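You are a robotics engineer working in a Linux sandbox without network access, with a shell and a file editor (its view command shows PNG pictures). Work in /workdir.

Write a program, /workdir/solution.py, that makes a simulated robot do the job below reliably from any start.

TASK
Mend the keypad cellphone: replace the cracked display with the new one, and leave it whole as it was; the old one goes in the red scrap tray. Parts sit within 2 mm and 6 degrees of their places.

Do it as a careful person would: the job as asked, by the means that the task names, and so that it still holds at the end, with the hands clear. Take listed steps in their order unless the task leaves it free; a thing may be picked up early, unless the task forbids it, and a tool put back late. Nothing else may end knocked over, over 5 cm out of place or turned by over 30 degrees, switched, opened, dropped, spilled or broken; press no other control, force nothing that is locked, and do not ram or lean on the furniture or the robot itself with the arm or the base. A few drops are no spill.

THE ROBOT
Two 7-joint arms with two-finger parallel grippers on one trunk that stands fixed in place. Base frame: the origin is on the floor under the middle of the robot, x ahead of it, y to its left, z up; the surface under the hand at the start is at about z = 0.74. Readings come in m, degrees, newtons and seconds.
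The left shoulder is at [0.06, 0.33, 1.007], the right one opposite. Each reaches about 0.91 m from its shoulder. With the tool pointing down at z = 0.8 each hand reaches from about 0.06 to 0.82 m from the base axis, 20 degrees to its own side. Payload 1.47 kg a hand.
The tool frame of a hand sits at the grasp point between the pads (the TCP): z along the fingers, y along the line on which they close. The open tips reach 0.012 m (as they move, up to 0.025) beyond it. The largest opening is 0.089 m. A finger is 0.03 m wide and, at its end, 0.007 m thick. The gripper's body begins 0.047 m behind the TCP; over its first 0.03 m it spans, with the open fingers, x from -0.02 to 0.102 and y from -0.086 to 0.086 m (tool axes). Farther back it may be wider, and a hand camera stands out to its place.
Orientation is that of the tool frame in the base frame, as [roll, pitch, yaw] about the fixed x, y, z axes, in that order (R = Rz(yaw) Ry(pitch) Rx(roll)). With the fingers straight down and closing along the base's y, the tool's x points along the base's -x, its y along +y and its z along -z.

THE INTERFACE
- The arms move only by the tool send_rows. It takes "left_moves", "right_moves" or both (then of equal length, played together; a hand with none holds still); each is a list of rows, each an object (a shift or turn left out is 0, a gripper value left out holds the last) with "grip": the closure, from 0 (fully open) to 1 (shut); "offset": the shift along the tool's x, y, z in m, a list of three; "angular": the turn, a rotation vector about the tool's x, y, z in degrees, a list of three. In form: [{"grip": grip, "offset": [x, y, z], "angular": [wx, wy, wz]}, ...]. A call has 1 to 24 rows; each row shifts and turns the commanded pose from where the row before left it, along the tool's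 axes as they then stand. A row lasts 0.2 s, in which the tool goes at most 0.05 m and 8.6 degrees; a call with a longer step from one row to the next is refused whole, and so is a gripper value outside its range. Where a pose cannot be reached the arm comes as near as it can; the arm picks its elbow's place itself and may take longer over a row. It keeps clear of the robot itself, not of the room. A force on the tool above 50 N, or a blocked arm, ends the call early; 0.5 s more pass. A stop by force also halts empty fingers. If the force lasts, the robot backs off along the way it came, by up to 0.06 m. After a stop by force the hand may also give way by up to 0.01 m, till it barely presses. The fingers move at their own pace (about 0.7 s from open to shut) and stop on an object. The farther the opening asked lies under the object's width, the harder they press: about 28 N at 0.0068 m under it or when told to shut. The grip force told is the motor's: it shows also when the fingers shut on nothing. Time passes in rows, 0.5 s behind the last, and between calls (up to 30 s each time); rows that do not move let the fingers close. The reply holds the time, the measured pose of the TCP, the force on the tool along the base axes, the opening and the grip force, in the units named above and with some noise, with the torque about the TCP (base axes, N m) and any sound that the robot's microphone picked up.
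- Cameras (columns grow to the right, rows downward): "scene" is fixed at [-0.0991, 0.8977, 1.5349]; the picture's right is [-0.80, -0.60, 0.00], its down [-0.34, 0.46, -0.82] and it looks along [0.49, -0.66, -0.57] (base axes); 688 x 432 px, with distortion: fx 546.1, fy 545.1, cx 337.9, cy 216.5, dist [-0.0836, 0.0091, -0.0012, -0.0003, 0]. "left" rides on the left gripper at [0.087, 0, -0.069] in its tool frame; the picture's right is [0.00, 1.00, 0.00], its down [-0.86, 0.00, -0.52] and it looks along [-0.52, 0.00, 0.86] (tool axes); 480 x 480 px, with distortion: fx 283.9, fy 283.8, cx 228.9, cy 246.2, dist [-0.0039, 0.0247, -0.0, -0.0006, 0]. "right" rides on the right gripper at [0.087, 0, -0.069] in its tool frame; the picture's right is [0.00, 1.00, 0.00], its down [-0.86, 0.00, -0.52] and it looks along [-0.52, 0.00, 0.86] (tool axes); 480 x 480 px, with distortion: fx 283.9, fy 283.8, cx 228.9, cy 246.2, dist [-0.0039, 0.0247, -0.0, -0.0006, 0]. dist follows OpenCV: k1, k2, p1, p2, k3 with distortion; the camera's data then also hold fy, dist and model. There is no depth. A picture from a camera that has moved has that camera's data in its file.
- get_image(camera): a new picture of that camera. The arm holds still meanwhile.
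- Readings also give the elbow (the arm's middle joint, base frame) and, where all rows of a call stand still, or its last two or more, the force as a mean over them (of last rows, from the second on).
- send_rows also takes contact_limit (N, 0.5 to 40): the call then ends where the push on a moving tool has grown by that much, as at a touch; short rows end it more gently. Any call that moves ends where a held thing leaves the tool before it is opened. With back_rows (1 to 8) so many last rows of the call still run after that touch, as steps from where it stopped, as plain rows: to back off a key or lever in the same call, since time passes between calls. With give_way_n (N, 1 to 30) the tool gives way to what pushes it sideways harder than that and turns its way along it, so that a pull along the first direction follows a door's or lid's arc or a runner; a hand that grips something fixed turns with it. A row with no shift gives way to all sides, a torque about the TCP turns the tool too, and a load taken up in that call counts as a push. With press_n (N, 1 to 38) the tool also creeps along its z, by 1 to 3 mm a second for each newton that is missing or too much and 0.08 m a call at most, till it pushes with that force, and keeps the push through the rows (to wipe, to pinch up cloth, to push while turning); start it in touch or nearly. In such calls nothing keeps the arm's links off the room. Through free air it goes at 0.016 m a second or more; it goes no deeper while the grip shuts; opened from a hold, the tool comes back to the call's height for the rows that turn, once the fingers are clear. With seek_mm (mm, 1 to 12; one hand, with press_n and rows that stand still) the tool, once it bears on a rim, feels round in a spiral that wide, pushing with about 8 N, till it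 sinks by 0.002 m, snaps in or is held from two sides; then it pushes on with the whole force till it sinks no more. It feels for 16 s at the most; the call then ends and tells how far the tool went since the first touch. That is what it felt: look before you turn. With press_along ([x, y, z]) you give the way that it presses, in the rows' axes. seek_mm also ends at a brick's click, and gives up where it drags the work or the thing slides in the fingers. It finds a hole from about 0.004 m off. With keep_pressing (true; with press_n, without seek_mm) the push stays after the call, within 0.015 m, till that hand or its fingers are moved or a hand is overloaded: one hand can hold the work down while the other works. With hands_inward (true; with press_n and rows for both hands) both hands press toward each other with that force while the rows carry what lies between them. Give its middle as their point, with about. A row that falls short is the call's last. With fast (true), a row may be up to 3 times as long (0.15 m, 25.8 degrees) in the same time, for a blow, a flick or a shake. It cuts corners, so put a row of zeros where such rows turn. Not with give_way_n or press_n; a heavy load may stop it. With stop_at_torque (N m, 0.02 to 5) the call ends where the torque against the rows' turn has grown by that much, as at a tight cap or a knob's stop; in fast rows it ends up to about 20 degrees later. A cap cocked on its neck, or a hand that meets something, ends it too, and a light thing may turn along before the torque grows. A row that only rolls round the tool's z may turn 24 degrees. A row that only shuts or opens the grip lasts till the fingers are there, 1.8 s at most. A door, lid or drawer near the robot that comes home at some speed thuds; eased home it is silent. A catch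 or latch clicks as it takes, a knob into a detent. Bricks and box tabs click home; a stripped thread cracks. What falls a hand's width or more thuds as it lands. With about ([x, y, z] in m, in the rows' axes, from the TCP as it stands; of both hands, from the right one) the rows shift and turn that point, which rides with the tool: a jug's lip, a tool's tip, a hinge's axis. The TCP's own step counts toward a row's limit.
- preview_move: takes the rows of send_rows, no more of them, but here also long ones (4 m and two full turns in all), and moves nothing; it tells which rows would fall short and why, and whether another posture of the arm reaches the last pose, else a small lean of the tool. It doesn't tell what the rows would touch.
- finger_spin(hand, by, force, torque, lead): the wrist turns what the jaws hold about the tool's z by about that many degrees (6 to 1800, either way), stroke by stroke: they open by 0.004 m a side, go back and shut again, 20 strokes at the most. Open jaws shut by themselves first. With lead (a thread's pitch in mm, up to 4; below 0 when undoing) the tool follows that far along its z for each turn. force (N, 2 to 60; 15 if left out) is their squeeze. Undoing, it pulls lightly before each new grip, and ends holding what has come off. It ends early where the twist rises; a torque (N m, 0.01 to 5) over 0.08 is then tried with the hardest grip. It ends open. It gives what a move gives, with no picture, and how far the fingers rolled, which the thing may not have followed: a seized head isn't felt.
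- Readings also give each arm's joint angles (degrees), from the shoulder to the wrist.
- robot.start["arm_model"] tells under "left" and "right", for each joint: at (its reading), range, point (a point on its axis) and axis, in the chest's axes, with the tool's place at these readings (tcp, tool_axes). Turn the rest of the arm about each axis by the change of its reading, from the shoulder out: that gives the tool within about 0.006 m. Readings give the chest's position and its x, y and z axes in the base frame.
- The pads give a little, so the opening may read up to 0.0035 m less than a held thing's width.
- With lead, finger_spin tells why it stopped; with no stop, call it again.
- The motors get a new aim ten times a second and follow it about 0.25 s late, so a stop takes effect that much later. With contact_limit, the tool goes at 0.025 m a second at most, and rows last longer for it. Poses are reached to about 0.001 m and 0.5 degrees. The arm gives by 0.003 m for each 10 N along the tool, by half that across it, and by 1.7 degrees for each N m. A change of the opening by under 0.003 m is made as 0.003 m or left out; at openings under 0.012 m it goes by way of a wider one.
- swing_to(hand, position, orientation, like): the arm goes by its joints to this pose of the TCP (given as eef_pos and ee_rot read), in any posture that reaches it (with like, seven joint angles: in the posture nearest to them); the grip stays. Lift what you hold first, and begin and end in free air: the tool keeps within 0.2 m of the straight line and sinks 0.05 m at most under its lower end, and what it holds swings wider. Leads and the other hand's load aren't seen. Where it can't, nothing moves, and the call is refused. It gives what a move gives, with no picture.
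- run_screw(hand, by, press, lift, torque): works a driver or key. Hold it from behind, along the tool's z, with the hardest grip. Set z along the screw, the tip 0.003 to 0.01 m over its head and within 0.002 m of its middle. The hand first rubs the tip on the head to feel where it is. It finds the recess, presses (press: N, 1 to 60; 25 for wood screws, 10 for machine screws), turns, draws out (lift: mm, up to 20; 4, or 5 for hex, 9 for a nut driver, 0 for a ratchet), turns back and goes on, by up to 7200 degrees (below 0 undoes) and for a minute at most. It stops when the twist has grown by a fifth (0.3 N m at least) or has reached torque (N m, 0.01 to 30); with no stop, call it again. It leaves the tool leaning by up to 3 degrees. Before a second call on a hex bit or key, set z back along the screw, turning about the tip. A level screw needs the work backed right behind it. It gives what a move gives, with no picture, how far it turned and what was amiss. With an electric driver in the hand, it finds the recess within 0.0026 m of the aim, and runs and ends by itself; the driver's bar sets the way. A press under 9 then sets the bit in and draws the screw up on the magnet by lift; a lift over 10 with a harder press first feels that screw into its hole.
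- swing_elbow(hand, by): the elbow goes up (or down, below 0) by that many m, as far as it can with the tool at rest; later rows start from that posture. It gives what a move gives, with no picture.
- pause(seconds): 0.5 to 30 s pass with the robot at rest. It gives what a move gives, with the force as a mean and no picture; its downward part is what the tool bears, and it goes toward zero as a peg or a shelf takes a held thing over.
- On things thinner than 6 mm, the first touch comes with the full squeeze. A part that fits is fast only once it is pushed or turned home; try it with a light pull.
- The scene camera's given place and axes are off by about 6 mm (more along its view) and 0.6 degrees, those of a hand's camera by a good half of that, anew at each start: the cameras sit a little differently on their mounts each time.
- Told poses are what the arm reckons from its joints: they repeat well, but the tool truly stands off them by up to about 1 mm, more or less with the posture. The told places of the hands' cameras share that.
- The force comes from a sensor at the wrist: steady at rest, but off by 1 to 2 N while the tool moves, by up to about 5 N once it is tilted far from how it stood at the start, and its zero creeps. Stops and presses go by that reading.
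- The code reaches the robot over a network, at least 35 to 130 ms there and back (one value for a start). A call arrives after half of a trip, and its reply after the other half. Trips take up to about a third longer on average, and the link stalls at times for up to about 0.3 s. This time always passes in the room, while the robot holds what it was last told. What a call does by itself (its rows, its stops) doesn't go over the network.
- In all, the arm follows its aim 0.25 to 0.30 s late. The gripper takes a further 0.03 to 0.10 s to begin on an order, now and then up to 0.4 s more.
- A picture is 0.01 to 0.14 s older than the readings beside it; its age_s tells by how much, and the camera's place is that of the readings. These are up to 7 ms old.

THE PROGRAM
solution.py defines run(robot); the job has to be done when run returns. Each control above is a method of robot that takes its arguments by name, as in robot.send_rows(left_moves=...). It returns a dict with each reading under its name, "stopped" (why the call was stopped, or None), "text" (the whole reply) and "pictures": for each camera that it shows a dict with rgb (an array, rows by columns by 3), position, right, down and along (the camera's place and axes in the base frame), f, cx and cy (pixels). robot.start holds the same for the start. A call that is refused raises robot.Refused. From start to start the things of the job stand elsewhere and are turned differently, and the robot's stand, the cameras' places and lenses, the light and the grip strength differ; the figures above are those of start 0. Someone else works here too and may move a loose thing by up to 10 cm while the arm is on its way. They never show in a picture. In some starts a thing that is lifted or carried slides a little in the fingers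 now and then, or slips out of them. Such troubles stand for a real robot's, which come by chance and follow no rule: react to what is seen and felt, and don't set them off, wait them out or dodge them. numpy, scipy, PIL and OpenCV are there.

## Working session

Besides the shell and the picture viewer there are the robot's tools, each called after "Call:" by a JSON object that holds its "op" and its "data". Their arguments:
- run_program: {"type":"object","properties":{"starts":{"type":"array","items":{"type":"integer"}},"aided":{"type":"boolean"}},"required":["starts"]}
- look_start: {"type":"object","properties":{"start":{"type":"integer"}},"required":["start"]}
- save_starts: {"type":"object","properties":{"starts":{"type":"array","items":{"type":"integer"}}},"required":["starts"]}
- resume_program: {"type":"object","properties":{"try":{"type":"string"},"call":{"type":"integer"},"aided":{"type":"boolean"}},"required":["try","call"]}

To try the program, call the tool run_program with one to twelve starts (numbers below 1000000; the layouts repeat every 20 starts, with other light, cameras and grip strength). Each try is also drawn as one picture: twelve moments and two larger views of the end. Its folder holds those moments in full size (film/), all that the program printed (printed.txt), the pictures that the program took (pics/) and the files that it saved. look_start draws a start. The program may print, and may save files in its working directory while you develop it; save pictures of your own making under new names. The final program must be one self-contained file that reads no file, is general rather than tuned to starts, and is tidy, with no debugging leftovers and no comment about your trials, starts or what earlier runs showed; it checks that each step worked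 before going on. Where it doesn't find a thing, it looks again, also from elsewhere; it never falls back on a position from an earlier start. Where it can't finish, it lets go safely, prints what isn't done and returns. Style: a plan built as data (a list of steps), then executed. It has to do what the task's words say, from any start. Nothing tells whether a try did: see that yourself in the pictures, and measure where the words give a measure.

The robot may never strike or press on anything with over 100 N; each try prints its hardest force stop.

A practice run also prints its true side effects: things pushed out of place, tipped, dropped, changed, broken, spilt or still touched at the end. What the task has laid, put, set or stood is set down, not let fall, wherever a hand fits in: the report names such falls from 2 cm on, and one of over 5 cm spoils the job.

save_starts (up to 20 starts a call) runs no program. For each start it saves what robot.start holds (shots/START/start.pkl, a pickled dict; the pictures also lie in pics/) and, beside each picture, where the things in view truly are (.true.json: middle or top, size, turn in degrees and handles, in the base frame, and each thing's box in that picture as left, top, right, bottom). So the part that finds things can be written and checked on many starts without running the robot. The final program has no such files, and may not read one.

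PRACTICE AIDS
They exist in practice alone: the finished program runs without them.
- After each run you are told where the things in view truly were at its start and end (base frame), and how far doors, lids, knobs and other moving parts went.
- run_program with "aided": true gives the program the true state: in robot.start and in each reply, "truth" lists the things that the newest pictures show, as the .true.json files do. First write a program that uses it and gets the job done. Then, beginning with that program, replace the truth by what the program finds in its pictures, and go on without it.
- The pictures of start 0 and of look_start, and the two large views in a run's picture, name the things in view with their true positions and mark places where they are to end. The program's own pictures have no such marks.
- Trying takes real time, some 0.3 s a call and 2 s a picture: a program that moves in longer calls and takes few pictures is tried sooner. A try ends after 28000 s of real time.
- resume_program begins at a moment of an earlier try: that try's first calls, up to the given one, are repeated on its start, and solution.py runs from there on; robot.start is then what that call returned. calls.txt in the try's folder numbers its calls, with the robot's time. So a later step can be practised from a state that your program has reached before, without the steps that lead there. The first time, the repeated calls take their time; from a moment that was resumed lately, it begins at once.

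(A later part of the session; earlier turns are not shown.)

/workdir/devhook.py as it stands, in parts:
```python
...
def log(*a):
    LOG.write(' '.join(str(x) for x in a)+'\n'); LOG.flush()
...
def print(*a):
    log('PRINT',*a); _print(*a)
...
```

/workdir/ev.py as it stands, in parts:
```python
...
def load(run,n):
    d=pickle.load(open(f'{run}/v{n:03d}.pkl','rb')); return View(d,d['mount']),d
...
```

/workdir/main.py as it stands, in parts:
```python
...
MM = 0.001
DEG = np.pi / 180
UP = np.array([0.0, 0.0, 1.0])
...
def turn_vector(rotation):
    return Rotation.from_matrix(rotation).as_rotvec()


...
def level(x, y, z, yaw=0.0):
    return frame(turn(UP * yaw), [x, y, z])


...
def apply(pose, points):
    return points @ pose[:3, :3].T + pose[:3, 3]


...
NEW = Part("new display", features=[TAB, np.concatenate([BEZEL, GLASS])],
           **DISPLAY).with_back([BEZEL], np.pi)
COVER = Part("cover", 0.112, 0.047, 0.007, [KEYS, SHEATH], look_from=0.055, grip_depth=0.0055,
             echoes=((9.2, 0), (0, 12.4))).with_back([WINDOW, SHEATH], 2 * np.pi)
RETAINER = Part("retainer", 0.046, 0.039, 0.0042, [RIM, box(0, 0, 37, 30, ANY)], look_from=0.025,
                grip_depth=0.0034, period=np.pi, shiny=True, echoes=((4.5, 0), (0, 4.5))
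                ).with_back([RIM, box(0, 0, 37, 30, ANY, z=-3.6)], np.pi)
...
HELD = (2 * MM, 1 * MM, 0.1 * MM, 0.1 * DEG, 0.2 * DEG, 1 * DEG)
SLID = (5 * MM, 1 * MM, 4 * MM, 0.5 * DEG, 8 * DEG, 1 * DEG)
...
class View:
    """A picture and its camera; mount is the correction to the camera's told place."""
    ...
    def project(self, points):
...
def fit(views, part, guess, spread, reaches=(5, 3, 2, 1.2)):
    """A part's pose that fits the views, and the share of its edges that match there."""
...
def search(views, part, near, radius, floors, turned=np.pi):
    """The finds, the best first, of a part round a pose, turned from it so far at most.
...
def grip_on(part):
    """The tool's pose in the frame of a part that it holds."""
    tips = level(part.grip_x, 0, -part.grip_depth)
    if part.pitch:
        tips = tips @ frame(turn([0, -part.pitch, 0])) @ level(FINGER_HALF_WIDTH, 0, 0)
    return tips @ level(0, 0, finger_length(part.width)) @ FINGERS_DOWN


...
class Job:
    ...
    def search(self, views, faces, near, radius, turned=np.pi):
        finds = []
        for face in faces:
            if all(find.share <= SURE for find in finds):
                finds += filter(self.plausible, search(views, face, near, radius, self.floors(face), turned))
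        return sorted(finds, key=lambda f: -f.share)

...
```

Call:
{"op": "run_program", "data": {"starts": [0,1,2,3,4,5,6,7,12,13], "aided": true}}

```text
start 0: the program ran to its end; ended at 350 s after 269 calls; force stops 0; side effects: none; picture: runs/037_start0/film.png
truly, at the start (base frame, m): new display middle [0.343, 0.19, 0.755], turned -85.0 degrees; steel display retainer middle [0.458, 0.043, 0.775], turned -90.0 degrees; blue keypad cover middle [0.458, 0.017, 0.777], turned -90.0 degrees; cracked display middle [0.458, 0.043, 0.775], turned -90.0 degrees; red scrap tray top [0.463, -0.151, 0.744], turned -90.0 degrees; red scrap tray middle [0.463, -0.151, 0.752], turned -90.0 degrees; small parts board middle [0.415, 0.196, 0.746], turned -85.0 degrees; screen spray bottle middle [0.473, 0.33, 0.797], turned -90.0 degrees; teal spray cap middle [0.328, 0.332, 0.758], turned 90.0 degrees; black spray nozzle middle [0.393, 0.335, 0.748], turned 90.0 degrees; keypad cellphone leaflet middle [0.696, 0.097, 0.873], turned -89.0 degrees
truly, at the end (base frame, m): new display middle [0.458, 0.043, 0.775], turned -90.0 degrees; steel display retainer middle [0.458, 0.043, 0.775], turned -90.0 degrees; blue keypad cover middle [0.458, 0.017, 0.777], turned -90.0 degrees; cracked display middle [0.461, -0.15, 0.746], turned -90.0 degrees; red scrap tray top [0.463, -0.151, 0.744], turned -90.0 degrees; small parts board middle [0.415, 0.196, 0.746], turned -85.0 degrees; keypad cellphone leaflet middle [0.696, 0.097, 0.873], turned -89.0 degrees; red scrap tray middle [0.463, -0.151, 0.752], turned -90.0 degrees; screen spray bottle middle [0.473, 0.33, 0.797], turned -90.0 degrees; black spray nozzle middle [0.393, 0.335,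 0.748], turned 90.0 degrees; teal spray cap middle [0.328, 0.332, 0.758], turned 90.0 degrees
snap on the cover: the cover has been moved
The phone is mended.

start 1: the program ran to its end; ended at 420 s after 297 calls; force stops 0; side effects: none; picture: runs/037_start1/film.png
truly, at the start (base frame, m): new display middle [0.489, 0.165, 0.755], turned -90.0 degrees; steel display retainer middle [0.558, -0.007, 0.775], turned -90.0 degrees; blue keypad cover middle [0.558, -0.033, 0.777], turned -90.0 degrees; cracked display middle [0.558, -0.007, 0.775], turned -90.0 degrees; red scrap tray top [0.563, -0.201, 0.744], turned -90.0 degrees; teal spray cap middle [0.428, 0.282, 0.758], turned 90.0 degrees; red scrap tray middle [0.563, -0.201, 0.752], turned -90.0 degrees; small parts board middle [0.561, 0.165, 0.746], turned -90.0 degrees; screen spray bottle middle [0.573, 0.28, 0.797], turned -90.0 degrees; black spray nozzle middle [0.493, 0.285, 0.748], turned 90.0 degrees; keypad cellphone leaflet middle [0.82, -0.012, 0.873], turned -100.0 degrees
truly, at the end (base frame, m): new display middle [0.558, -0.007, 0.775], turned -90.0 degrees; steel display retainer middle [0.558, -0.007, 0.775], turned -90.0 degrees; blue keypad cover middle [0.558, -0.033, 0.777], turned -90.0 degrees; cracked display middle [0.563, -0.2, 0.746], turned -90.0 degrees; red scrap tray top [0.563, -0.201, 0.744], turned -90.0 degrees; small parts board middle [0.561, 0.165, 0.746], turned -90.0 degrees; red scrap tray middle [0.563, -0.201, 0.752], turned -90.0 degrees; keypad cellphone leaflet middle [0.82, -0.012, 0.873], turned -100.0 degrees; screen spray bottle middle [0.573, 0.28, 0.797], turned -90.0 degrees; black spray nozzle middle [0.493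, 0.285, 0.748], turned 90.0 degrees; teal spray cap middle [0.428, 0.282, 0.758], turned 90.0 degrees
take off the cover: the cover slipped out of the fingers
The phone is mended.

start 2: the program ran to its end; ended at 368 s after 282 calls; force stops 0; side effects: none; picture: runs/037_start2/film.png
truly, at the start (base frame, m): new display middle [0.639, 0.175, 0.755], turned -133.0 degrees; steel display retainer middle [0.602, -0.046, 0.775], turned -135.0 degrees; blue keypad cover middle [0.583, -0.064, 0.777], turned -135.0 degrees; cracked display middle [0.602, -0.046, 0.775], turned -135.0 degrees; red scrap tray top [0.468, -0.187, 0.744], turned -135.0 degrees; red scrap tray middle [0.468, -0.187, 0.752], turned -135.0 degrees; small parts board middle [0.691, 0.126, 0.746], turned -133.0 degrees; teal spray cap middle [0.714, 0.25, 0.758], turned 45.0 degrees; keypad cellphone leaflet middle [0.761, -0.265, 0.873], turned -142.0 degrees; black spray nozzle middle [0.762, 0.206, 0.748], turned 45.0 degrees
truly, at the end (base frame, m): new display middle [0.602, -0.046, 0.775], turned -135.0 degrees; steel display retainer middle [0.602, -0.046, 0.775], turned -135.0 degrees; blue keypad cover middle [0.583, -0.064, 0.777], turned -135.0 degrees; cracked display middle [0.468, -0.187, 0.746], turned -135.0 degrees; red scrap tray top [0.468, -0.187, 0.744], turned -135.0 degrees; small parts board middle [0.691, 0.126, 0.746], turned -133.0 degrees; red scrap tray middle [0.468, -0.187, 0.752], turned -135.0 degrees; keypad cellphone leaflet middle [0.761, -0.265, 0.873], turned -142.0 degrees; screen spray bottle middle [0.815, 0.146, 0.797], turned -135.0 degrees; black spray nozzle middle [0.762, 0.206, 0.748], turned 45.0 degrees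; teal spray cap middle [0.714, 0.25, 0.758], turned 45.0 degrees
The phone is mended.

start 3: the program ran to its end; ended at 365 s after 284 calls; force stops 0; side effects: none; picture: runs/037_start3/film.png
truly, at the start (base frame, m): new display middle [0.354, 0.187, 0.755], turned -93.0 degrees; steel display retainer middle [0.408, 0.043, 0.775], turned -90.0 degrees; blue keypad cover middle [0.408, 0.017, 0.777], turned -90.0 degrees; cracked display middle [0.408, 0.043, 0.775], turned -90.0 degrees; red scrap tray top [0.413, -0.151, 0.744], turned -90.0 degrees; screen spray bottle middle [0.423, 0.33, 0.797], turned -90.0 degrees; small parts board middle [0.425, 0.183, 0.746], turned -93.0 degrees; red scrap tray middle [0.413, -0.151, 0.752], turned -90.0 degrees; black spray nozzle middle [0.343, 0.335, 0.748], turned 90.0 degrees; teal spray cap middle [0.278, 0.332, 0.758], turned 90.0 degrees; keypad cellphone leaflet middle [0.664, 0.081, 0.873], turned -92.0 degrees
truly, at the end (base frame, m): new display middle [0.408, 0.043, 0.775], turned -90.0 degrees; steel display retainer middle [0.408, 0.043, 0.775], turned -90.0 degrees; blue keypad cover middle [0.408, 0.017, 0.777], turned -90.0 degrees; cracked display middle [0.414, -0.151, 0.746], turned -90.0 degrees; red scrap tray top [0.413, -0.151, 0.744], turned -90.0 degrees; small parts board middle [0.425, 0.183, 0.746], turned -93.0 degrees; red scrap tray middle [0.413, -0.151, 0.752], turned -90.0 degrees; keypad cellphone leaflet middle [0.664, 0.081, 0.873], turned -92.0 degrees; screen spray bottle middle [0.423, 0.33, 0.797], turned -90.0 degrees; black spray nozzle middle [0.343, 0.335, 0.748], turned 90.0 degrees; teal spray cap middle [0.278, 0.332, 0.758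], turned 90.0 degrees
The phone is mended.

start 4: the program ran to its end; ended at 517 s after 414 calls; force stops 1, the hardest at 84 N; side effects: none; picture: runs/037_start4/film.png
truly, at the start (base frame, m): new display middle [0.355, 0.175, 0.755], turned -88.0 degrees; steel display retainer middle [0.508, 0.043, 0.775], turned -90.0 degrees; blue keypad cover middle [0.508, 0.017, 0.777], turned -90.0 degrees; cracked display middle [0.508, 0.043, 0.775], turned -90.0 degrees; red scrap tray top [0.513, -0.151, 0.744], turned -90.0 degrees; small parts board middle [0.427, 0.178, 0.746], turned -88.0 degrees; screen spray bottle middle [0.523, 0.33, 0.797], turned -90.0 degrees; teal spray cap middle [0.378, 0.332, 0.758], turned 90.0 degrees; black spray nozzle middle [0.443, 0.335, 0.748], turned 90.0 degrees; red scrap tray middle [0.513, -0.151, 0.752], turned -90.0 degrees; keypad cellphone leaflet middle [0.758, 0.036, 0.873], turned -86.0 degrees
truly, at the end (base frame, m): new display middle [0.508, 0.043, 0.775], turned -90.0 degrees; steel display retainer middle [0.508, 0.043, 0.775], turned -90.0 degrees; blue keypad cover middle [0.508, 0.017, 0.777], turned -90.0 degrees; cracked display middle [0.512, -0.15, 0.746], turned -90.0 degrees; red scrap tray top [0.513, -0.151, 0.744], turned -90.0 degrees; small parts board middle [0.427, 0.178, 0.746], turned -88.0 degrees; keypad cellphone leaflet middle [0.758, 0.036, 0.873], turned -86.0 degrees; red scrap tray middle [0.513, -0.151, 0.752], turned -90.0 degrees; screen spray bottle middle [0.523, 0.33, 0.797], turned -90.0 degrees; black spray nozzle middle [0.443, 0.335, 0.748], turned 90.0 degrees
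snap on the retainer: the retainer hasn't snapped home
snap on the retainer: the retainer has been moved
The phone is mended.

start 5: the program ran to its end; ended at 533 s after 289 calls; force stops 0; side effects: none; picture: runs/037_start5/film.png
truly, at the start (base frame, m): new display middle [0.323, 0.197, 0.755], turned -85.0 degrees; steel display retainer middle [0.408, 0.043, 0.775], turned -90.0 degrees; blue keypad cover middle [0.408, 0.017, 0.777], turned -90.0 degrees; cracked display middle [0.408, 0.043, 0.775], turned -90.0 degrees; red scrap tray top [0.413, -0.151, 0.744], turned -90.0 degrees; red scrap tray middle [0.413, -0.151, 0.752], turned -90.0 degrees; screen spray bottle middle [0.423, 0.33, 0.797], turned -90.0 degrees; small parts board middle [0.395, 0.204, 0.746], turned -85.0 degrees; keypad cellphone leaflet middle [0.67, 0.01, 0.873], turned -85.0 degrees; black spray nozzle middle [0.343, 0.335, 0.748], turned 90.0 degrees; teal spray cap middle [0.278, 0.332, 0.758], turned 90.0 degrees
truly, at the end (base frame, m): new display middle [0.323, 0.197, 0.755], turned -85.0 degrees; blue keypad cover middle [0.291, -0.032, 0.744], turned 0.0 degrees; cracked display middle [0.411, -0.151, 0.746], turned -90.0 degrees; red scrap tray top [0.413, -0.151, 0.744], turned -90.0 degrees; red scrap tray middle [0.413, -0.151, 0.752], turned -90.0 degrees; keypad cellphone leaflet middle [0.67, 0.01, 0.873], turned -85.0 degrees; small parts board middle [0.395, 0.204, 0.746], turned -85.0 degrees
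lay in the new display: the new display isn't to be seen
lay in the new display: the new display isn't to be seen
lay in the new display: the hand didn't get where it should (it fell short)
lay in the new display: the hand didn't get where it should (it fell short)
lay in the new display: the hand didn't get where it should (it fell short)
lay in the new display: the hand didn't get where it should (it fell short)
lay in the new display: the hand didn't get where it should (it fell short)
lay in the new display: the hand didn't get where it should (it fell short)
lay in the new display: the hand didn't get where it should (it fell short)
lay in the new display: the hand didn't get where it should (it fell short)
Not done: lay in the new display; snap on the retainer; snap on the cover

start 6: the program ran to its end; ended at 410 s after 321 calls; force stops 0; side effects: none; picture: runs/037_start6/film.png
truly, at the start (base frame, m): new display middle [0.297, 0.115, 0.755], turned -73.0 degrees; steel display retainer middle [0.408, -0.007, 0.775], turned -90.0 degrees; blue keypad cover middle [0.408, -0.033, 0.777], turned -90.0 degrees; cracked display middle [0.408, -0.007, 0.775], turned -90.0 degrees; red scrap tray top [0.413, -0.201, 0.744], turned -90.0 degrees; screen spray bottle middle [0.423, 0.28, 0.797], turned -90.0 degrees; red scrap tray middle [0.413, -0.201, 0.752], turned -90.0 degrees; small parts board middle [0.366, 0.136, 0.746], turned -73.0 degrees; black spray nozzle middle [0.343, 0.285, 0.748], turned 90.0 degrees; keypad cellphone leaflet middle [0.65, 0.043, 0.873], turned -92.0 degrees; teal spray cap middle [0.278, 0.282, 0.758], turned 90.0 degrees
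truly, at the end (base frame, m): new display middle [0.408, -0.006, 0.775], turned -90.0 degrees; steel display retainer middle [0.408, -0.007, 0.775], turned -90.0 degrees; blue keypad cover middle [0.408, -0.033, 0.777], turned -90.0 degrees; cracked display middle [0.412, -0.201, 0.746], turned -90.0 degrees; red scrap tray top [0.413, -0.201, 0.744], turned -90.0 degrees; small parts board middle [0.366, 0.136, 0.746], turned -73.0 degrees; keypad cellphone leaflet middle [0.65, 0.043, 0.873], turned -92.0 degrees; red scrap tray middle [0.413, -0.201, 0.752], turned -90.0 degrees; screen spray bottle middle [0.423, 0.28, 0.797], turned -90.0 degrees; black spray nozzle middle [0.343, 0.285, 0.748], turned 90.0 degrees; teal spray cap middle [0.278, 0.282, 0.758], turned 90.0 degrees
The phone is mended.

start 7: the program ran to its end; ended at 416 s after 295 calls; force stops 0; side effects: none; picture: runs/037_start7/film.png
truly, at the start (base frame, m): new display middle [0.392, 0.274, 0.755], turned -97.0 degrees; steel display retainer middle [0.458, 0.093, 0.775], turned -90.0 degrees; blue keypad cover middle [0.458, 0.067, 0.777], turned -90.0 degrees; cracked display middle [0.458, 0.093, 0.775], turned -90.0 degrees; red scrap tray top [0.463, -0.101, 0.744], turned -90.0 degrees; red scrap tray middle [0.463, -0.101, 0.752], turned -90.0 degrees; screen spray bottle middle [0.473, 0.38, 0.797], turned -90.0 degrees; teal spray cap middle [0.328, 0.382, 0.758], turned 90.0 degrees; black spray nozzle middle [0.393, 0.385, 0.748], turned 90.0 degrees; small parts board middle [0.463, 0.266, 0.746], turned -97.0 degrees; keypad cellphone leaflet middle [0.708, 0.115, 0.873], turned -88.0 degrees
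truly, at the end (base frame, m): new display middle [0.458, 0.093, 0.775], turned -90.0 degrees; steel display retainer middle [0.458, 0.093, 0.775], turned -90.0 degrees; blue keypad cover middle [0.458, 0.067, 0.777], turned -90.0 degrees; cracked display middle [0.463, -0.101, 0.746], turned -89.0 degrees; red scrap tray top [0.463, -0.101, 0.744], turned -90.0 degrees; small parts board middle [0.463, 0.266, 0.746], turned -97.0 degrees; keypad cellphone leaflet middle [0.708, 0.115, 0.873], turned -88.0 degrees; red scrap tray middle [0.463, -0.101, 0.752], turned -90.0 degrees; screen spray bottle middle [0.473, 0.38, 0.797], turned -90.0 degrees; black spray nozzle middle [0.393, 0.385, 0.748], turned 90.0 degrees; teal spray cap middle [0.328, 0.382, 0.758], turned 90.0 degrees
take off the retainer: the retainer slipped out of the fingers
The phone is mended.

start 12: the program ran to its end; ended at 329 s after 256 calls; force stops 0; side effects: none; picture: runs/037_start12/film.png
truly, at the start (base frame, m): new display middle [0.337, 0.106, 0.755], turned -91.0 degrees; steel display retainer middle [0.408, -0.057, 0.775], turned -90.0 degrees; blue keypad cover middle [0.408, -0.083, 0.777], turned -90.0 degrees; cracked display middle [0.408, -0.057, 0.775], turned -90.0 degrees; red scrap tray top [0.293, -0.055, 0.744], turned -139.0 degrees; screen spray bottle middle [0.423, 0.23, 0.797], turned -90.0 degrees; small parts board middle [0.409, 0.104, 0.746], turned -91.0 degrees; black spray nozzle middle [0.343, 0.235, 0.748], turned 90.0 degrees; teal spray cap middle [0.278, 0.232, 0.758], turned 90.0 degrees; keypad cellphone leaflet middle [0.665, -0.056, 0.873], turned -94.0 degrees; red scrap tray middle [0.293, -0.055, 0.752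], turned -139.0 degrees
truly, at the end (base frame, m): new display middle [0.408, -0.056, 0.775], turned -90.0 degrees; steel display retainer middle [0.408, -0.057, 0.775], turned -90.0 degrees; blue keypad cover middle [0.408, -0.083, 0.777], turned -90.0 degrees; cracked display middle [0.293, -0.054, 0.746], turned -139.0 degrees; red scrap tray top [0.293, -0.055, 0.744], turned -139.0 degrees; red scrap tray middle [0.293, -0.055, 0.752], turned -139.0 degrees; small parts board middle [0.409, 0.104, 0.746], turned -91.0 degrees; keypad cellphone leaflet middle [0.665, -0.056, 0.873], turned -94.0 degrees; screen spray bottle middle [0.423, 0.23, 0.797], turned -90.0 degrees; black spray nozzle middle [0.343, 0.235, 0.748], turned 90.0 degrees; teal spray cap middle [0.278, 0.232, 0.758], turned 90.0 degrees
The phone is mended.

start 13: the program ran to its end; ended at 360 s after 260 calls; force stops 0; side effects: none; picture: runs/037_start13/film.png
truly, at the start (base frame, m): new display middle [0.278, 0.197, 0.755], turned -102.0 degrees; steel display retainer middle [0.408, 0.043, 0.775], turned -90.0 degrees; blue keypad cover middle [0.408, 0.017, 0.777], turned -90.0 degrees; cracked display middle [0.408, 0.043, 0.775], turned -90.0 degrees; red scrap tray top [0.413, -0.151, 0.744], turned -90.0 degrees; red scrap tray middle [0.413, -0.151, 0.752], turned -90.0 degrees; keypad cellphone leaflet middle [0.686, 0.012, 0.873], turned -94.0 degrees; small parts board middle [0.348, 0.183, 0.746], turned -102.0 degrees; screen spray bottle middle [0.423, 0.33, 0.797], turned -90.0 degrees; teal spray cap middle [0.278, 0.332, 0.758], turned 90.0 degrees; black spray nozzle middle [0.343, 0.335, 0.748], turned 90.0 degrees
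truly, at the end (base frame, m): new display middle [0.408, 0.043, 0.775], turned -90.0 degrees; steel display retainer middle [0.408, 0.043, 0.775], turned -90.0 degrees; blue keypad cover middle [0.408, 0.017, 0.777], turned -90.0 degrees; cracked display middle [0.414, -0.151, 0.746], turned -90.0 degrees; small parts board middle [0.348, 0.183, 0.746], turned -102.0 degrees; red scrap tray middle [0.413, -0.151, 0.752], turned -90.0 degrees; keypad cellphone leaflet middle [0.686, 0.012, 0.873], turned -94.0 degrees; screen spray bottle middle [0.423, 0.33, 0.797], turned -90.0 degrees; black spray nozzle middle [0.343, 0.335, 0.748], turned 90.0 degrees; teal spray cap middle [0.278, 0.332, 0.758], turned 90.0 degrees
The phone is mended.
```

```bash
cd /workdir && echo == 5; grep -E "STEP|see v|PRINT" runs/037_start5/log.txt | cut -c1-130 | head -70; echo == 4; grep -B22 -A14 "passed its limit" runs/037_start4/log.txt | cut -c1-190
```

```text
== 5
STEP move the other hand aside call 0 t 0.0 cpu 0
STEP measure the phone call 1 t 3.6 cpu 0
   see v- cover x1 [406.38  20.37 780.  ] y-89.82 t0.0 1 q0.88 [0.88 0.88 0.88] 
STEP find the new display and the scrap tray call 21 t 35.7 cpu 5
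   see v25 new display x1 [ 439.96 -214.65  775.97] y90.16 t0.0 1 q0.64 [0.64 0.61 0.54] 
   see v25 scrap tray x1 [ 412.37 -150.09  762.53] y-89.82 t0.0 1 q1.00 [1.   0.68 0.56] 
STEP take off the cover call 27 t 47.7 cpu 9
   see v31 cover x1 [407.75  17.35 779.34] y-89.89 t0.0 1 q1.00 [1. 1. 1.] seat [ 0.03  0.13 -0.02  0.03]
   see v67 cover x1 [290.5  -32.05 746.29] y0.00 t0.0 1 q1.00 [1. 1. 1.] 
STEP take off the retainer call 67 t 102.1 cpu 10
   see v72 retainer x1 [407.56  43.85 776.54] y-89.84 t0.0 1 q0.94 [0.94 0.94 0.94] seat [-0.47 -0.02 -0.03  0.08]
   see v96 retainer x1 [308.03  57.12 743.51] y-89.67 t0.0 1 q0.91 [0.91 0.91 0.74] 
STEP put the cracked display in the scrap tray call 96 t 146.4 cpu 12
   see v101 scrap tray x1 [ 412.69 -149.9   761.98] y-89.87 t0.0 1 q1.00 [1.   0.59 0.54] 
   see v106 cracked display x1 [407.6   43.83 775.97] y-89.85 t0.0 1 q1.00 [1.   0.7  0.67] seat [-0.45  0.02  0.    0.07]
   see v120 scrap tray x1 [ 412.51 -149.9   761.93] y-89.87 t0.0 1 q1.00 [1.   0.59 0.54] 
   see v130 scrap tray x1 [ 412.63 -150.08  761.82] y-89.87 t0.0 1 q1.00 [1.   0.66 0.54] 
   see v133 cracked display x1 [ 410.87 -150.26  746.95] y-89.67 t0.0 1 q1.00 [1.   0.88 0.88] 
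STEP lay in the new display call 133 t 195.5 cpu 12
   see v138 new display x1 None 0  [0.27 0.25 0.24] 
   see v138 new display x1 None 0  [0.46 0.44 0.42] 
   see v143 new display x1 None 0  [0.95 0.85 0.54] 
   see v143 new display back x1 None 0  [1. 1. 1.] 
   see v145 new display x1 None 0  [0.82 0.81 0.58] 
   see v145 new display back x1 None 0  [1. 1. 1.] 
   see v147 new display x1 [ 452.4  -169.93  742.96] y-89.78 t0.0 1 q0.63 [0.93 0.8  0.63] 
   see v147 new display back x1 [407.46  -8.41 775.97] y90.42 t0.0 1 q1.00 [1. 1. 1.] seat [  52.22   -0.23    0.05 -179.7 ]
   see v152 new display x1 None 0  [0.41 0.35 0.35] 
   see v152 new display x1 None 0  [0.41 0.38 0.34] 
   see v157 new display x1 None 0  [0.82 0.42 0.41] 
   see v157 new display back x1 [408.27  -8.97 775.97] y89.87 t0.0 1 q1.00 [1. 1. 1.] seat [ 52.78   0.57   0.05 179.75]
   see v161 new display x1 None 0  [0.42 0.35 0.35] 
   see v161 new display x1 None 0  [0.39 0.37 0.36] 
   see v166 new display x1 None 0  [0.98 0.84 0.48] 
   see v166 new display back x1 [403.25  22.71 742.96] y179.77 t0.0 2 q1.00 [1. 1. 1.] 
   see v171 new display x1 None 0  [0.39 0.36 0.36] 
   see v171 new display x1 None 0  [0.39 0.38 0.34] 
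   see v176 new display x1 None 0  [0.52 0.5  0.45] 
   see v176 new display back x1 None 0  [0.97 0.95 0.92] 
   see v178 new display x1 None 0  [0.93 0.82 0.5 ] 
   see v178 new display back x1 [422.1   22.36 742.96] y0.30 t0.0 2 q1.00 [1. 1. 1.] 
   see v183 new display x1 None 0  [0.43 0.41 0.36] 
   see v183 new display x1 [317.66  47.57 755.96] y-179.14 t0.0 1 q0.62 [0.62 0.61 0.58] 
   see v188 new display x1 None 0  [0.17 0.17 0.14] 
   see v188 new display x1 None 0  [0.38 0.36 0.35] 
PRINT lay in the new display: the new display isn't to be seen
STEP lay in the new display call 189 t 324.4 cpu 34
   see v194 new display x3 None 0  [0.8 0.8 0.8] 
   see v194 new display back x3 None 0  [0.88 0.88 0.88] 
   see v201 new display x1 None 0  [0.95 0.88 0.58] 
   see v201 new display back x1 None 0  [1.   1.   0.97] 
   see v203 new display x1 None 0  [0.9  0.85 0.54] 
   see v203 new display back x1 None 0  [1. 1. 1.] 
   see v205 new display x1 [ 444.44 -174.78  755.96] y-90.21 t0.0 1 q0.66 [0.93 0.81 0.66] 
   see v205 new display back x1 [407.48  -7.98 775.97] y90.30 t0.0 1 q1.00 [1. 1. 1.] seat [  51.79   -0.21    0.05 -179.82]
   see v208 new display x3 None 0  [0.36 0.36 0.35] 
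   see v208 new display back x3 None 0  [0.75 0.74 0.74] 
   see v215 new display x1 None 0  [0.92 0.77 0.48] 
   see v215 new display back x1 [408.04  -8.53 775.97] y89.90 t0.0 1 q1.00 [1. 1. 1.] seat [ 52.34   0.35   0.05 179.78]
   see v218 new display x3 None 0  [0.36 0.36 0.36] 
   see v218 new display back x3 None 0  [0.72 0.71 0.7 ] 
   see v225 new display x1 None 0  [0.97 0.86 0.44] 
   see v225 new display back x1 [403.21  23.42 742.96] y0.29 t0.0 2 q1.00 [1. 1. 1.] 
   see v228 new display x3 None 0  [0.36 0.36 0.36] 
   see v228 new display back x3 None 0  [0.6 0.6 0.6] 
   see v235 new display x1 None 0  [0.51 0.51 0.5 ] 
   see v235 new display back x1 None 0  [0.95 0.95 0.89] 
   see v237 new display x1 None 0  [0.94 0.82 0.46] 
   see v237 new display back x1 [422.21  22.36 742.96] y0.27 t0.0 2 q1.00 [1. 1. 1.] 
   see v240 new display x3 None 0  [0.3  0.23 0.22] 
== 4
   feel False z 781.0 to 780.7 [-0.8  0.6  2. ]
   gripped 0.0326 [355.4 174.2 780.6] y-88.00 t14.3 [-0.8  0.1  2.1]
   picked d [-0.1   0.09  0.07  0.    0.3   0.11]
   grasp v156 [-0.17 -0.03  0.02 -0.    0.04 -0.18] q slid 0.89 held 0.88 w 0.0326
   grasp v158 [ 0.02 -0.01  0.02 -0.    0.03  0.01] q slid 0.91 held 0.89 w 0.0326
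   feel True z 801.0 to 796.6 [-1.1  0.4  2.2]
   at seat [ 0.05 -0.37  0.43  0.19  0.07 -0.13] [-1.1  0.4  2.2]
   feel True z 801.0 to 799.6 [-0.8  0.5  2.2]
   see v174 new display x1 [508.74  43.61 776.23] y-89.94 t0.0 1 q0.95 [0.95 0.63 0.6 ] seat [0.   0.11 0.07 0.03]
STEP snap on the retainer call 174 t 238.0 cpu 13
   see v179 retainer x1 [409.05  56.9  743.7 ] y-89.78 t0.0 1 q0.99 [0.99 0.99 0.99] 
   pick retainer  [409.05  56.9  743.7 ] y-89.78 t0.0
   feel False z 764.8 to 764.7 [ 0.  -0.2  0.3]
   gripped 0.0388 [409.4  56.6 764.9] y-89.70 t0.2 [0.1 0.2 0.2]
   picked d [-0.06  0.16 -0.15  0.1  -0.3  -0.27]
   grasp v198 [-1.43  0.23 -0.98  0.14 -1.67  0.31] q slid 0.93 held 0.72 w 0.0388
   grasp v200 [-1.5   0.03  0.01 -0.    0.04 -0.12] q slid 0.98 held 0.87 w 0.0388
   feel True z 800.7 to 794.9 [0.3 0.1 0.4]
   at seat [-0.04 -0.08  1.8  -0.07 -0.33  0.08] [0.3 0.1 0.4]
   press 17 False 0/0/10@99.7 -3/1/16@99.4 1/-1/17@99.0 -1/0/20@98.7 -0/0/3@98.9 w 0.0388
   see v220 retainer x1 [509.14  41.09 778.87] y-88.72 t3.1 1 q0.86 [0.86 0.86 0.63] seat [2.79 0.6  2.02 1.1 ]
   feel True z 806.1 to 797.1 [ 0.1 -0.1  1. ]
    [239] t310.3 ['stopped in row 3 (left hand): the force on the tool passed its limit at 84 N (the readings are from after the '] w 0.0231 F [ 0.1 -0.7  1. ]
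   press 40 False 1/-1/18@5.0 -1/0/22@4.8 3/-0/19@1.5 0/-1/1@2.4 0/-0/0@2.1 w 0.0228
   see v245 retainer x1 [489.53  46.76 776.85] y-100.47 t10.8 1 q0.75 [0.75 0.65 0.65] seat [ -2.96 -19.    -0.   -10.85]
   see v248 retainer x1 [489.67  46.68 777.05] y-100.61 t11.0 1 q0.87 [0.87 0.87 0.62] seat [ -2.88 -18.86   0.2  -10.89]
PRINT snap on the retainer: the retainer hasn't snapped home
STEP snap on the retainer call 249 t 320.3 cpu 16
   see v251 retainer x1 [489.67  46.78 777.03] y-100.62 t11.1 1 q0.87 [0.87 0.87 0.61] seat [ -2.97 -18.86   0.18 -10.9 ]
   spot [ -40. -100.]
   pick retainer  [489.67  46.78 777.03] y-100.62 t11.1
   feel False z 798.5 to 798.1 [ 0.6 -0.6  1.1]
   gripped 0.0388 [485.8  46.7 798.5] y-100.80 t11.0 [-0.1  0.1  3.7]
   picked d [-0.87  0.94  1.27 -0.17  0.1  -0.07]
   feel True z 765.4 to 755.9 [-0.2  0.1  0.3]
   see v282 retainer x1 [407.53  56.17 743.69] y-89.98 t0.0 1 q0.95 [0.95 0.95 0.95] 
   see v287 new display x1 [508.32  44.08 776.25] y-89.86 t0.0 1 q1.00 [1.   0.64 0.62] seat [-0.47 -0.32  0.09  0.11]
```

View /workdir/runs/037_start5/film.png

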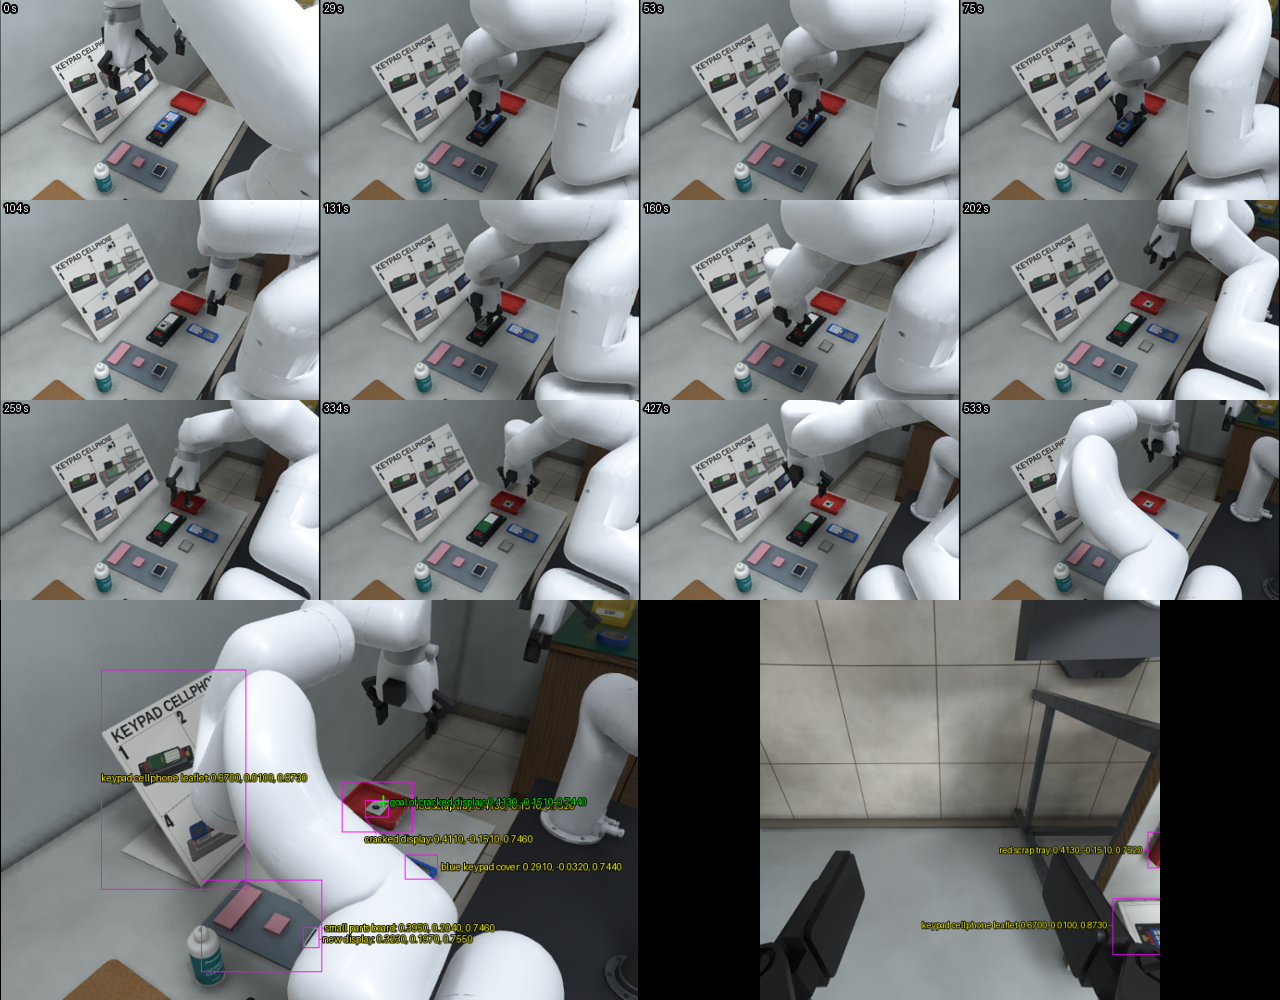

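```bash
cd /workdir && python3 - <<'EOF'
import pickle,cv2,numpy as np,glob
from main import *
np.set_printoptions(precision=1,suppress=True)
ims=[]
for n in (179,185,186,187,188,198,200,220):
    try: d=pickle.load(open(f'runs/037_start4/v{n}.pkl','rb'))
    except: continue
    for t in d['truth'] or []:
        if 'retainer' in t['name'] and 'centre' in t:
            print(n,t['centre'],t['yaw'],t['tilt'],t.get('foot_top_z'),'tool',d['pose'][:3,3]*1000,'diff',(np.array(t['centre'])-d['pose'][:3,3])*1000)
    if n in (198,200):
        v=View(d,d['mount']); im=cv2.resize(np.ascontiguousarray(d['rgb'][:,:,::-1]),None,fx=4,fy=4,interpolation=cv2.INTER_CUBIC)
        pose=d['pose']@np.linalg.inv(grip_on(RETAINER))
        raw=im.copy()
        for p in v.project(apply(pose,RETAINER.edges['at'])): cv2.circle(im,tuple(np.round((p+0.5)*4-0.5).astype(int)),2,(0,0,255),-1)
        c=np.round(v.project(pose[:3,3][None])[0]*4).astype(int)
        ims.append(np.hstack([x[c[1]-230:c[1]+270,c[0]-290:c[0]+290] for x in (raw,im)]))
        for g in (0,-1.5,1.5):
            for sp,nm in ((HELD,'HELD'),(SLID,'SLID')):
                p,q=fit([v],RETAINER,pose@level(g*MM,0,0),sp); D=np.linalg.inv(pose)@p
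                print('   ',g,nm,D[:3,3]*1000,turn_vector(D[:3,:3])/DEG,round(q,2))
cv2.imwrite('my/m.png',np.vstack(ims))
EOF
grep -h "grasp v" runs/03[5-7]*/log.txt | awk '{print}' | python3 -c "
import sys,re
for l in sys.stdin:
    v=[float(x) for x in re.search(r'\[(.*?)\]',l).group(1).split()]
    if abs(v[0])>0.9 or abs(v[2])>0.5: print(l.rstrip())
"; grep -h "grasp v" runs/03[5-7]*/log.txt | wc -l
```

```text
179 [0.408, 0.057, 0.742] -90.0 0 [0.74, 0.744] tool [408.8 118.  819.7] diff [ -0.8 -61.  -77.7]
198 [0.508, 0.044, 0.788] -90.0 0 [0.786, 0.79] tool [507.9  43.7 810.9] diff [  0.1   0.3 -22.9]
    0 HELD [-0.8  0.2 -0.1] [-0.  -0.1  0.1] 0.62
    0 SLID [-1.4  0.3 -1.2] [ 0.1 -1.9  0.1] 0.9
    -1.5 HELD [-0.9  0.2 -0.1] [-0.  -0.1  0.1] 0.61
    -1.5 SLID [-1.7  0.3 -1.1] [-0.  -0.4  0.1] 0.83
    1.5 HELD [-0.8  0.2 -0.1] [-0.  -0.1  0.1] 0.62
    1.5 SLID [-1.4  0.3 -1.2] [ 0.2 -2.2  0.1] 0.92
200 [0.508, 0.043, 0.782] -90.0 2 [0.779, 0.785] tool [508.1  42.3 804.7] diff [ -0.1   0.7 -22.7]
    0 HELD [-0.9  0.2 -0.1] [ 0.  -0.1  0.2] 0.78
    0 SLID [-1.8  0.3 -1. ] [0.1 0.2 0.1] 0.98
    -1.5 HELD [-0.9  0.2 -0.1] [ 0.  -0.1  0.2] 0.78
    -1.5 SLID [-1.8  0.3 -1. ] [0.1 0.2 0.1] 0.98
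    1.5 HELD [-0.9  0.2 -0. ] [ 0.  -0.1  0.2] 0.78
    1.5 SLID [-1.8  0.3 -1. ] [0.1 0.2 0.1] 0.98
220 [0.509, 0.041, 0.778] -89.0 3 [0.774, 0.781] tool [507.7 104.1 830.1] diff [  1.3 -63.1 -52.1]
   grasp v524 [-1.48 -0.54  0.01 -0.    0.13 -0.1 ] q slid 0.99 held 0.99 w 0.0388
   grasp v260 [ 1.08  0.07 -0.02 -0.   -0.12 -0.15] q slid 0.88 held 0.87 w 0.0326
   grasp v444 [-1.69  0.23 -1.02 -0.05  0.39  0.42] q slid 0.96 held 0.80 w 0.0388
   grasp v583 [-0.72  0.45 -1.16  0.59  0.97  0.3 ] q slid 0.95 held 0.59 w 0.0473
   grasp v635 [ 0.03 -0.3  -0.65  0.52 -0.05 -0.54] q slid 0.94 held 0.73 w 0.0472
   grasp v338 [-0.34 -0.11 -0.57 -0.12  0.09 -0.19] q slid 0.95 held 0.69 w 0.0469
   grasp v306 [-0.4  -0.92 -0.81  0.14 -1.55  0.16] q slid 0.87 held 0.70 w 0.0388
   grasp v344 [-0.91  0.09 -1.07  0.03  0.57  0.23] q slid 0.92 held 0.73 w 0.0387
   grasp v198 [-0.86  0.07 -0.84  0.04 -1.9  -0.2 ] q slid 0.97 held 0.82 w 0.0389
   grasp v218 [-1.03  0.17 -0.84  0.07  0.71  0.05] q slid 0.89 held 0.75 w 0.0388
   grasp v257 [-0.14  0.12 -0.72 -0.21  0.38  0.08] q slid 0.90 held 0.60 w 0.0469
   grasp v194 [-0.15  0.2  -0.91  0.07 -2.24 -0.24] q slid 0.91 held 0.76 w 0.0387
   grasp v198 [-0.81  0.06 -0.67  0.1  -2.05  0.01] q slid 0.97 held 0.83 w 0.0387
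   grasp v204 [-1.02 -0.02  0.47 -0.07  1.02 -0.16] q slid 0.98 held 0.84 w 0.0389
   grasp v198 [-1.43  0.23 -0.98  0.14 -1.67  0.31] q slid 0.93 held 0.72 w 0.0388
   grasp v200 [-1.5   0.03  0.01 -0.    0.04 -0.12] q slid 0.98 held 0.87 w 0.0388
   grasp v326 [-1.39 -0.28 -1.31  0.03  0.51 -0.17] q slid 0.98 held 0.77 w 0.0388
   grasp v256 [-0.14 -0.03 -0.6  -0.01 -0.09 -0.58] q slid 0.94 held 0.71 w 0.0472
104
```

View /workdir/my/m.png

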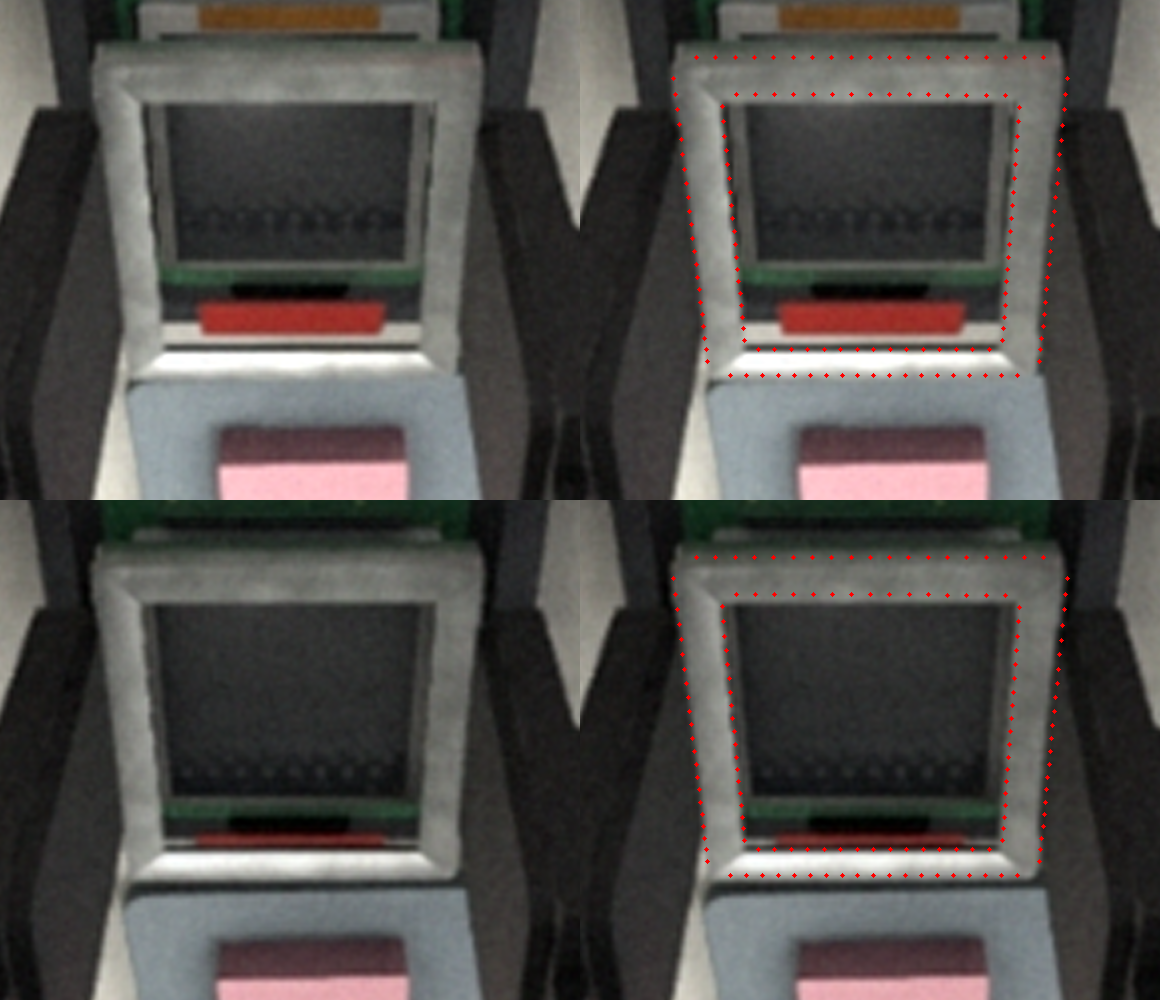

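```bash
cd /workdir && cat > ev_grasp.py <<'EOF'
import pickle,glob,re,numpy as np,sys
from main import *
np.set_printoptions(precision=1,suppress=True,linewidth=200)
P={'retainer':RETAINER,'cover':COVER,'new display':NEW}
out=[]
for d in sorted(glob.glob('runs/0[23]*')):
    try: L=open(d+'/log.txt').read().split('\n')
    except: continue
    step=None
    for l in L:
        if l.startswith('STEP'): step=l
        m=re.match(r'   grasp v(\d+)',l)
        if not m: continue
        try: v=pickle.load(open('%s/v%03d.pkl'%(d,int(m.group(1))),'rb'))
        except: continue
        name=[k for k in P if k in step][0]
        t=[t for t in v['truth'] or [] if name in t['name'] and 'centre' in t]
        if not t: continue
        t=t[0]; part=P[name]; nom=v['pose']@np.linalg.inv(grip_on(part))
        c=np.array(t['centre'])+UP*part.height/2
        e=(np.linalg.inv(nom)@np.append(c,1))[:3]*1000
        out.append((d,int(m.group(1)),name,e,t['tilt'],l))
pickle.dump(out,open('grasps.pkl','wb'))
for name in P:
    E=np.array([o[3] for o in out if o[2]==name]); print(name,len(E),'mean',E.mean(0),'sd',E.std(0))
    for o in out:
        if o[2]==name and (abs(o[3]-np.median(E,0))[[0,2]].max()>1.3 or o[4]>2): print('   ',o[0],o[1],o[3],'tilt',o[4],o[5][:90])
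EOF
python3 ev_grasp.py
```

```text
retainer 100 mean [-0.2 -0.1  0.6] sd [0.9 0.5 0.6]
    runs/020_start3 164 [ 1.6 -0.7  0.8] tilt 0    grasp v164 [-0.44 -0.14  0.01  0.    0.11 -0.34] q slid 0.98 held 0.98 w 0.0389
    runs/020_start3 166 [ 1.8 -1.2  0.9] tilt 0    grasp v166 [ 0.04  0.03 -0.01 -0.    0.05  0.1 ] q slid 0.97 held 0.97 w 0.0389
    runs/022_start9 179 [-1.8 -0.1  0.5] tilt 0    grasp v179 [-0.02  0.05  0.    0.01  0.11 -0.05] q slid 0.88 held 0.86 w 0.0389
    runs/023_start18 183 [-5.  -0.3  0.9] tilt 1    grasp v183 [-0.22 -0.49 -0.05  0.    0.02 -0.02] q slid 0.82 held 0.76 w 0.0388
    runs/023_start18 185 [-4.1 -0.6  0.4] tilt 0    grasp v185 [ 0.02 -0.07 -0.03 -0.    0.11 -0.04] q slid 0.90 held 0.84 w 0.0388
    runs/030_start7 512 [1.2 0.2 0.2] tilt 1    grasp v512 [-0.09 -0.06 -0.04 -0.   -0.02  0.1 ] q slid 0.85 held 0.82 w 0.0387
    runs/031_start2 524 [-0.8 -0.2  2.4] tilt 0    grasp v524 [-1.51  0.3   0.03  0.01  0.13 -0.14] q slid 0.95 held 0.88 w 0.0387
    runs/031_start2 526 [-1.3  0.5  2.1] tilt 0    grasp v526 [ 0.11 -0.    0.01  0.01 -0.    0.02] q slid 0.93 held 0.91 w 0.0387
    runs/035_start11 524 [-1.6  0.   0.8] tilt 0    grasp v524 [-1.48 -0.54  0.01 -0.    0.13 -0.1 ] q slid 0.99 held 0.99 w 0.0388
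    runs/037_start6 205 [ 0.6  0.4 -1.1] tilt 0    grasp v205 [ 0.1  -0.62 -0.07 -0.   -0.1  -0.19] q slid 0.87 held 0.76 w 0.0387
cover 86 mean [-0.5 -0.2  0.6] sd [0.7 0.5 0.5]
    runs/021_start2 236 [-3.  -0.1  1. ] tilt 0    grasp v236 [-0.68 -0.02  0.01 -0.01 -0.03 -0.04] q slid 0.95 held 0.96 w 0.0467
    runs/021_start2 238 [-2.1  0.1  0.9] tilt 0    grasp v238 [ 0.01  0.02  0.01 -0.01 -0.01  0.01] q slid 0.93 held 0.94 w 0.0467
    runs/037_start13 243 [-2.1 -0.7  0.2] tilt 0    grasp v243 [-0.87  0.38 -0.03  0.   -0.09  0.23] q slid 0.92 held 0.88 w 0.0468
    runs/037_start13 245 [-2.2 -0.8  0.3] tilt 0    grasp v245 [ 0.02  0.   -0.03  0.   -0.05  0.  ] q slid 0.96 held 0.92 w 0.0468
new display 94 mean [-0.  -0.2  0.2] sd [0.8 0.5 0.6]
    runs/021_start5 145 [1.4 0.2 1.7] tilt 0    grasp v145 [ 0.32  0.03  0.01 -0.    0.01  0.08] q slid 0.84 held 0.84 w 0.0328
    runs/021_start5 147 [1.3 0.5 1.2] tilt 0    grasp v147 [ 0.02 -0.02  0.01 -0.    0.    0.05] q slid 0.86 held 0.86 w 0.0328
    runs/031_start2 314 [-1.8 -0.   0.7] tilt 0    grasp v314 [-0.    0.    0.02  0.    0.01 -0.06] q slid 0.84 held 0.87 w 0.0328
    runs/031_start5 261 [1.2 0.5 0.6] tilt 0    grasp v261 [ 0.92 -0.18  0.   -0.   -0.02  0.09] q slid 0.87 held 0.87 w 0.0328
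    runs/031_start5 263 [ 2.1 -0.1  0.8] tilt 0    grasp v263 [ 0.02  0.01  0.   -0.   -0.03 -0.03] q slid 0.88 held 0.89 w 0.0328
    runs/034_start14 323 [ 0.3  0.1 -1.3] tilt 0    grasp v323 [ 0.17  0.49  0.02 -0.    0.05 -0.64] q slid 0.85 held 0.86 w 0.0328
    runs/035_start4 260 [ 1.9 -0.6 -0.1] tilt 1    grasp v260 [ 1.08  0.07 -0.02 -0.   -0.12 -0.15] q slid 0.88 held 0.87 w 0.0326
    runs/035_start4 262 [ 1.9 -0.1  0.2] tilt 1    grasp v262 [-0.    0.02 -0.02  0.   -0.12  0.01] q slid 0.91 held 0.91 w 0.0326
    runs/037_start13 157 [-1.5 -0.9 -0.4] tilt 0    grasp v157 [ 0.01 -0.    0.02 -0.    0.06  0.02] q slid 0.93 held 0.88 w 0.0328
    runs/037_start7 174 [ 1.3 -0.8 -0.3] tilt 1    grasp v174 [ 0.02  0.01  0.   -0.   -0.01  0.04] q slid 0.94 held 0.94 w 0.0328
```

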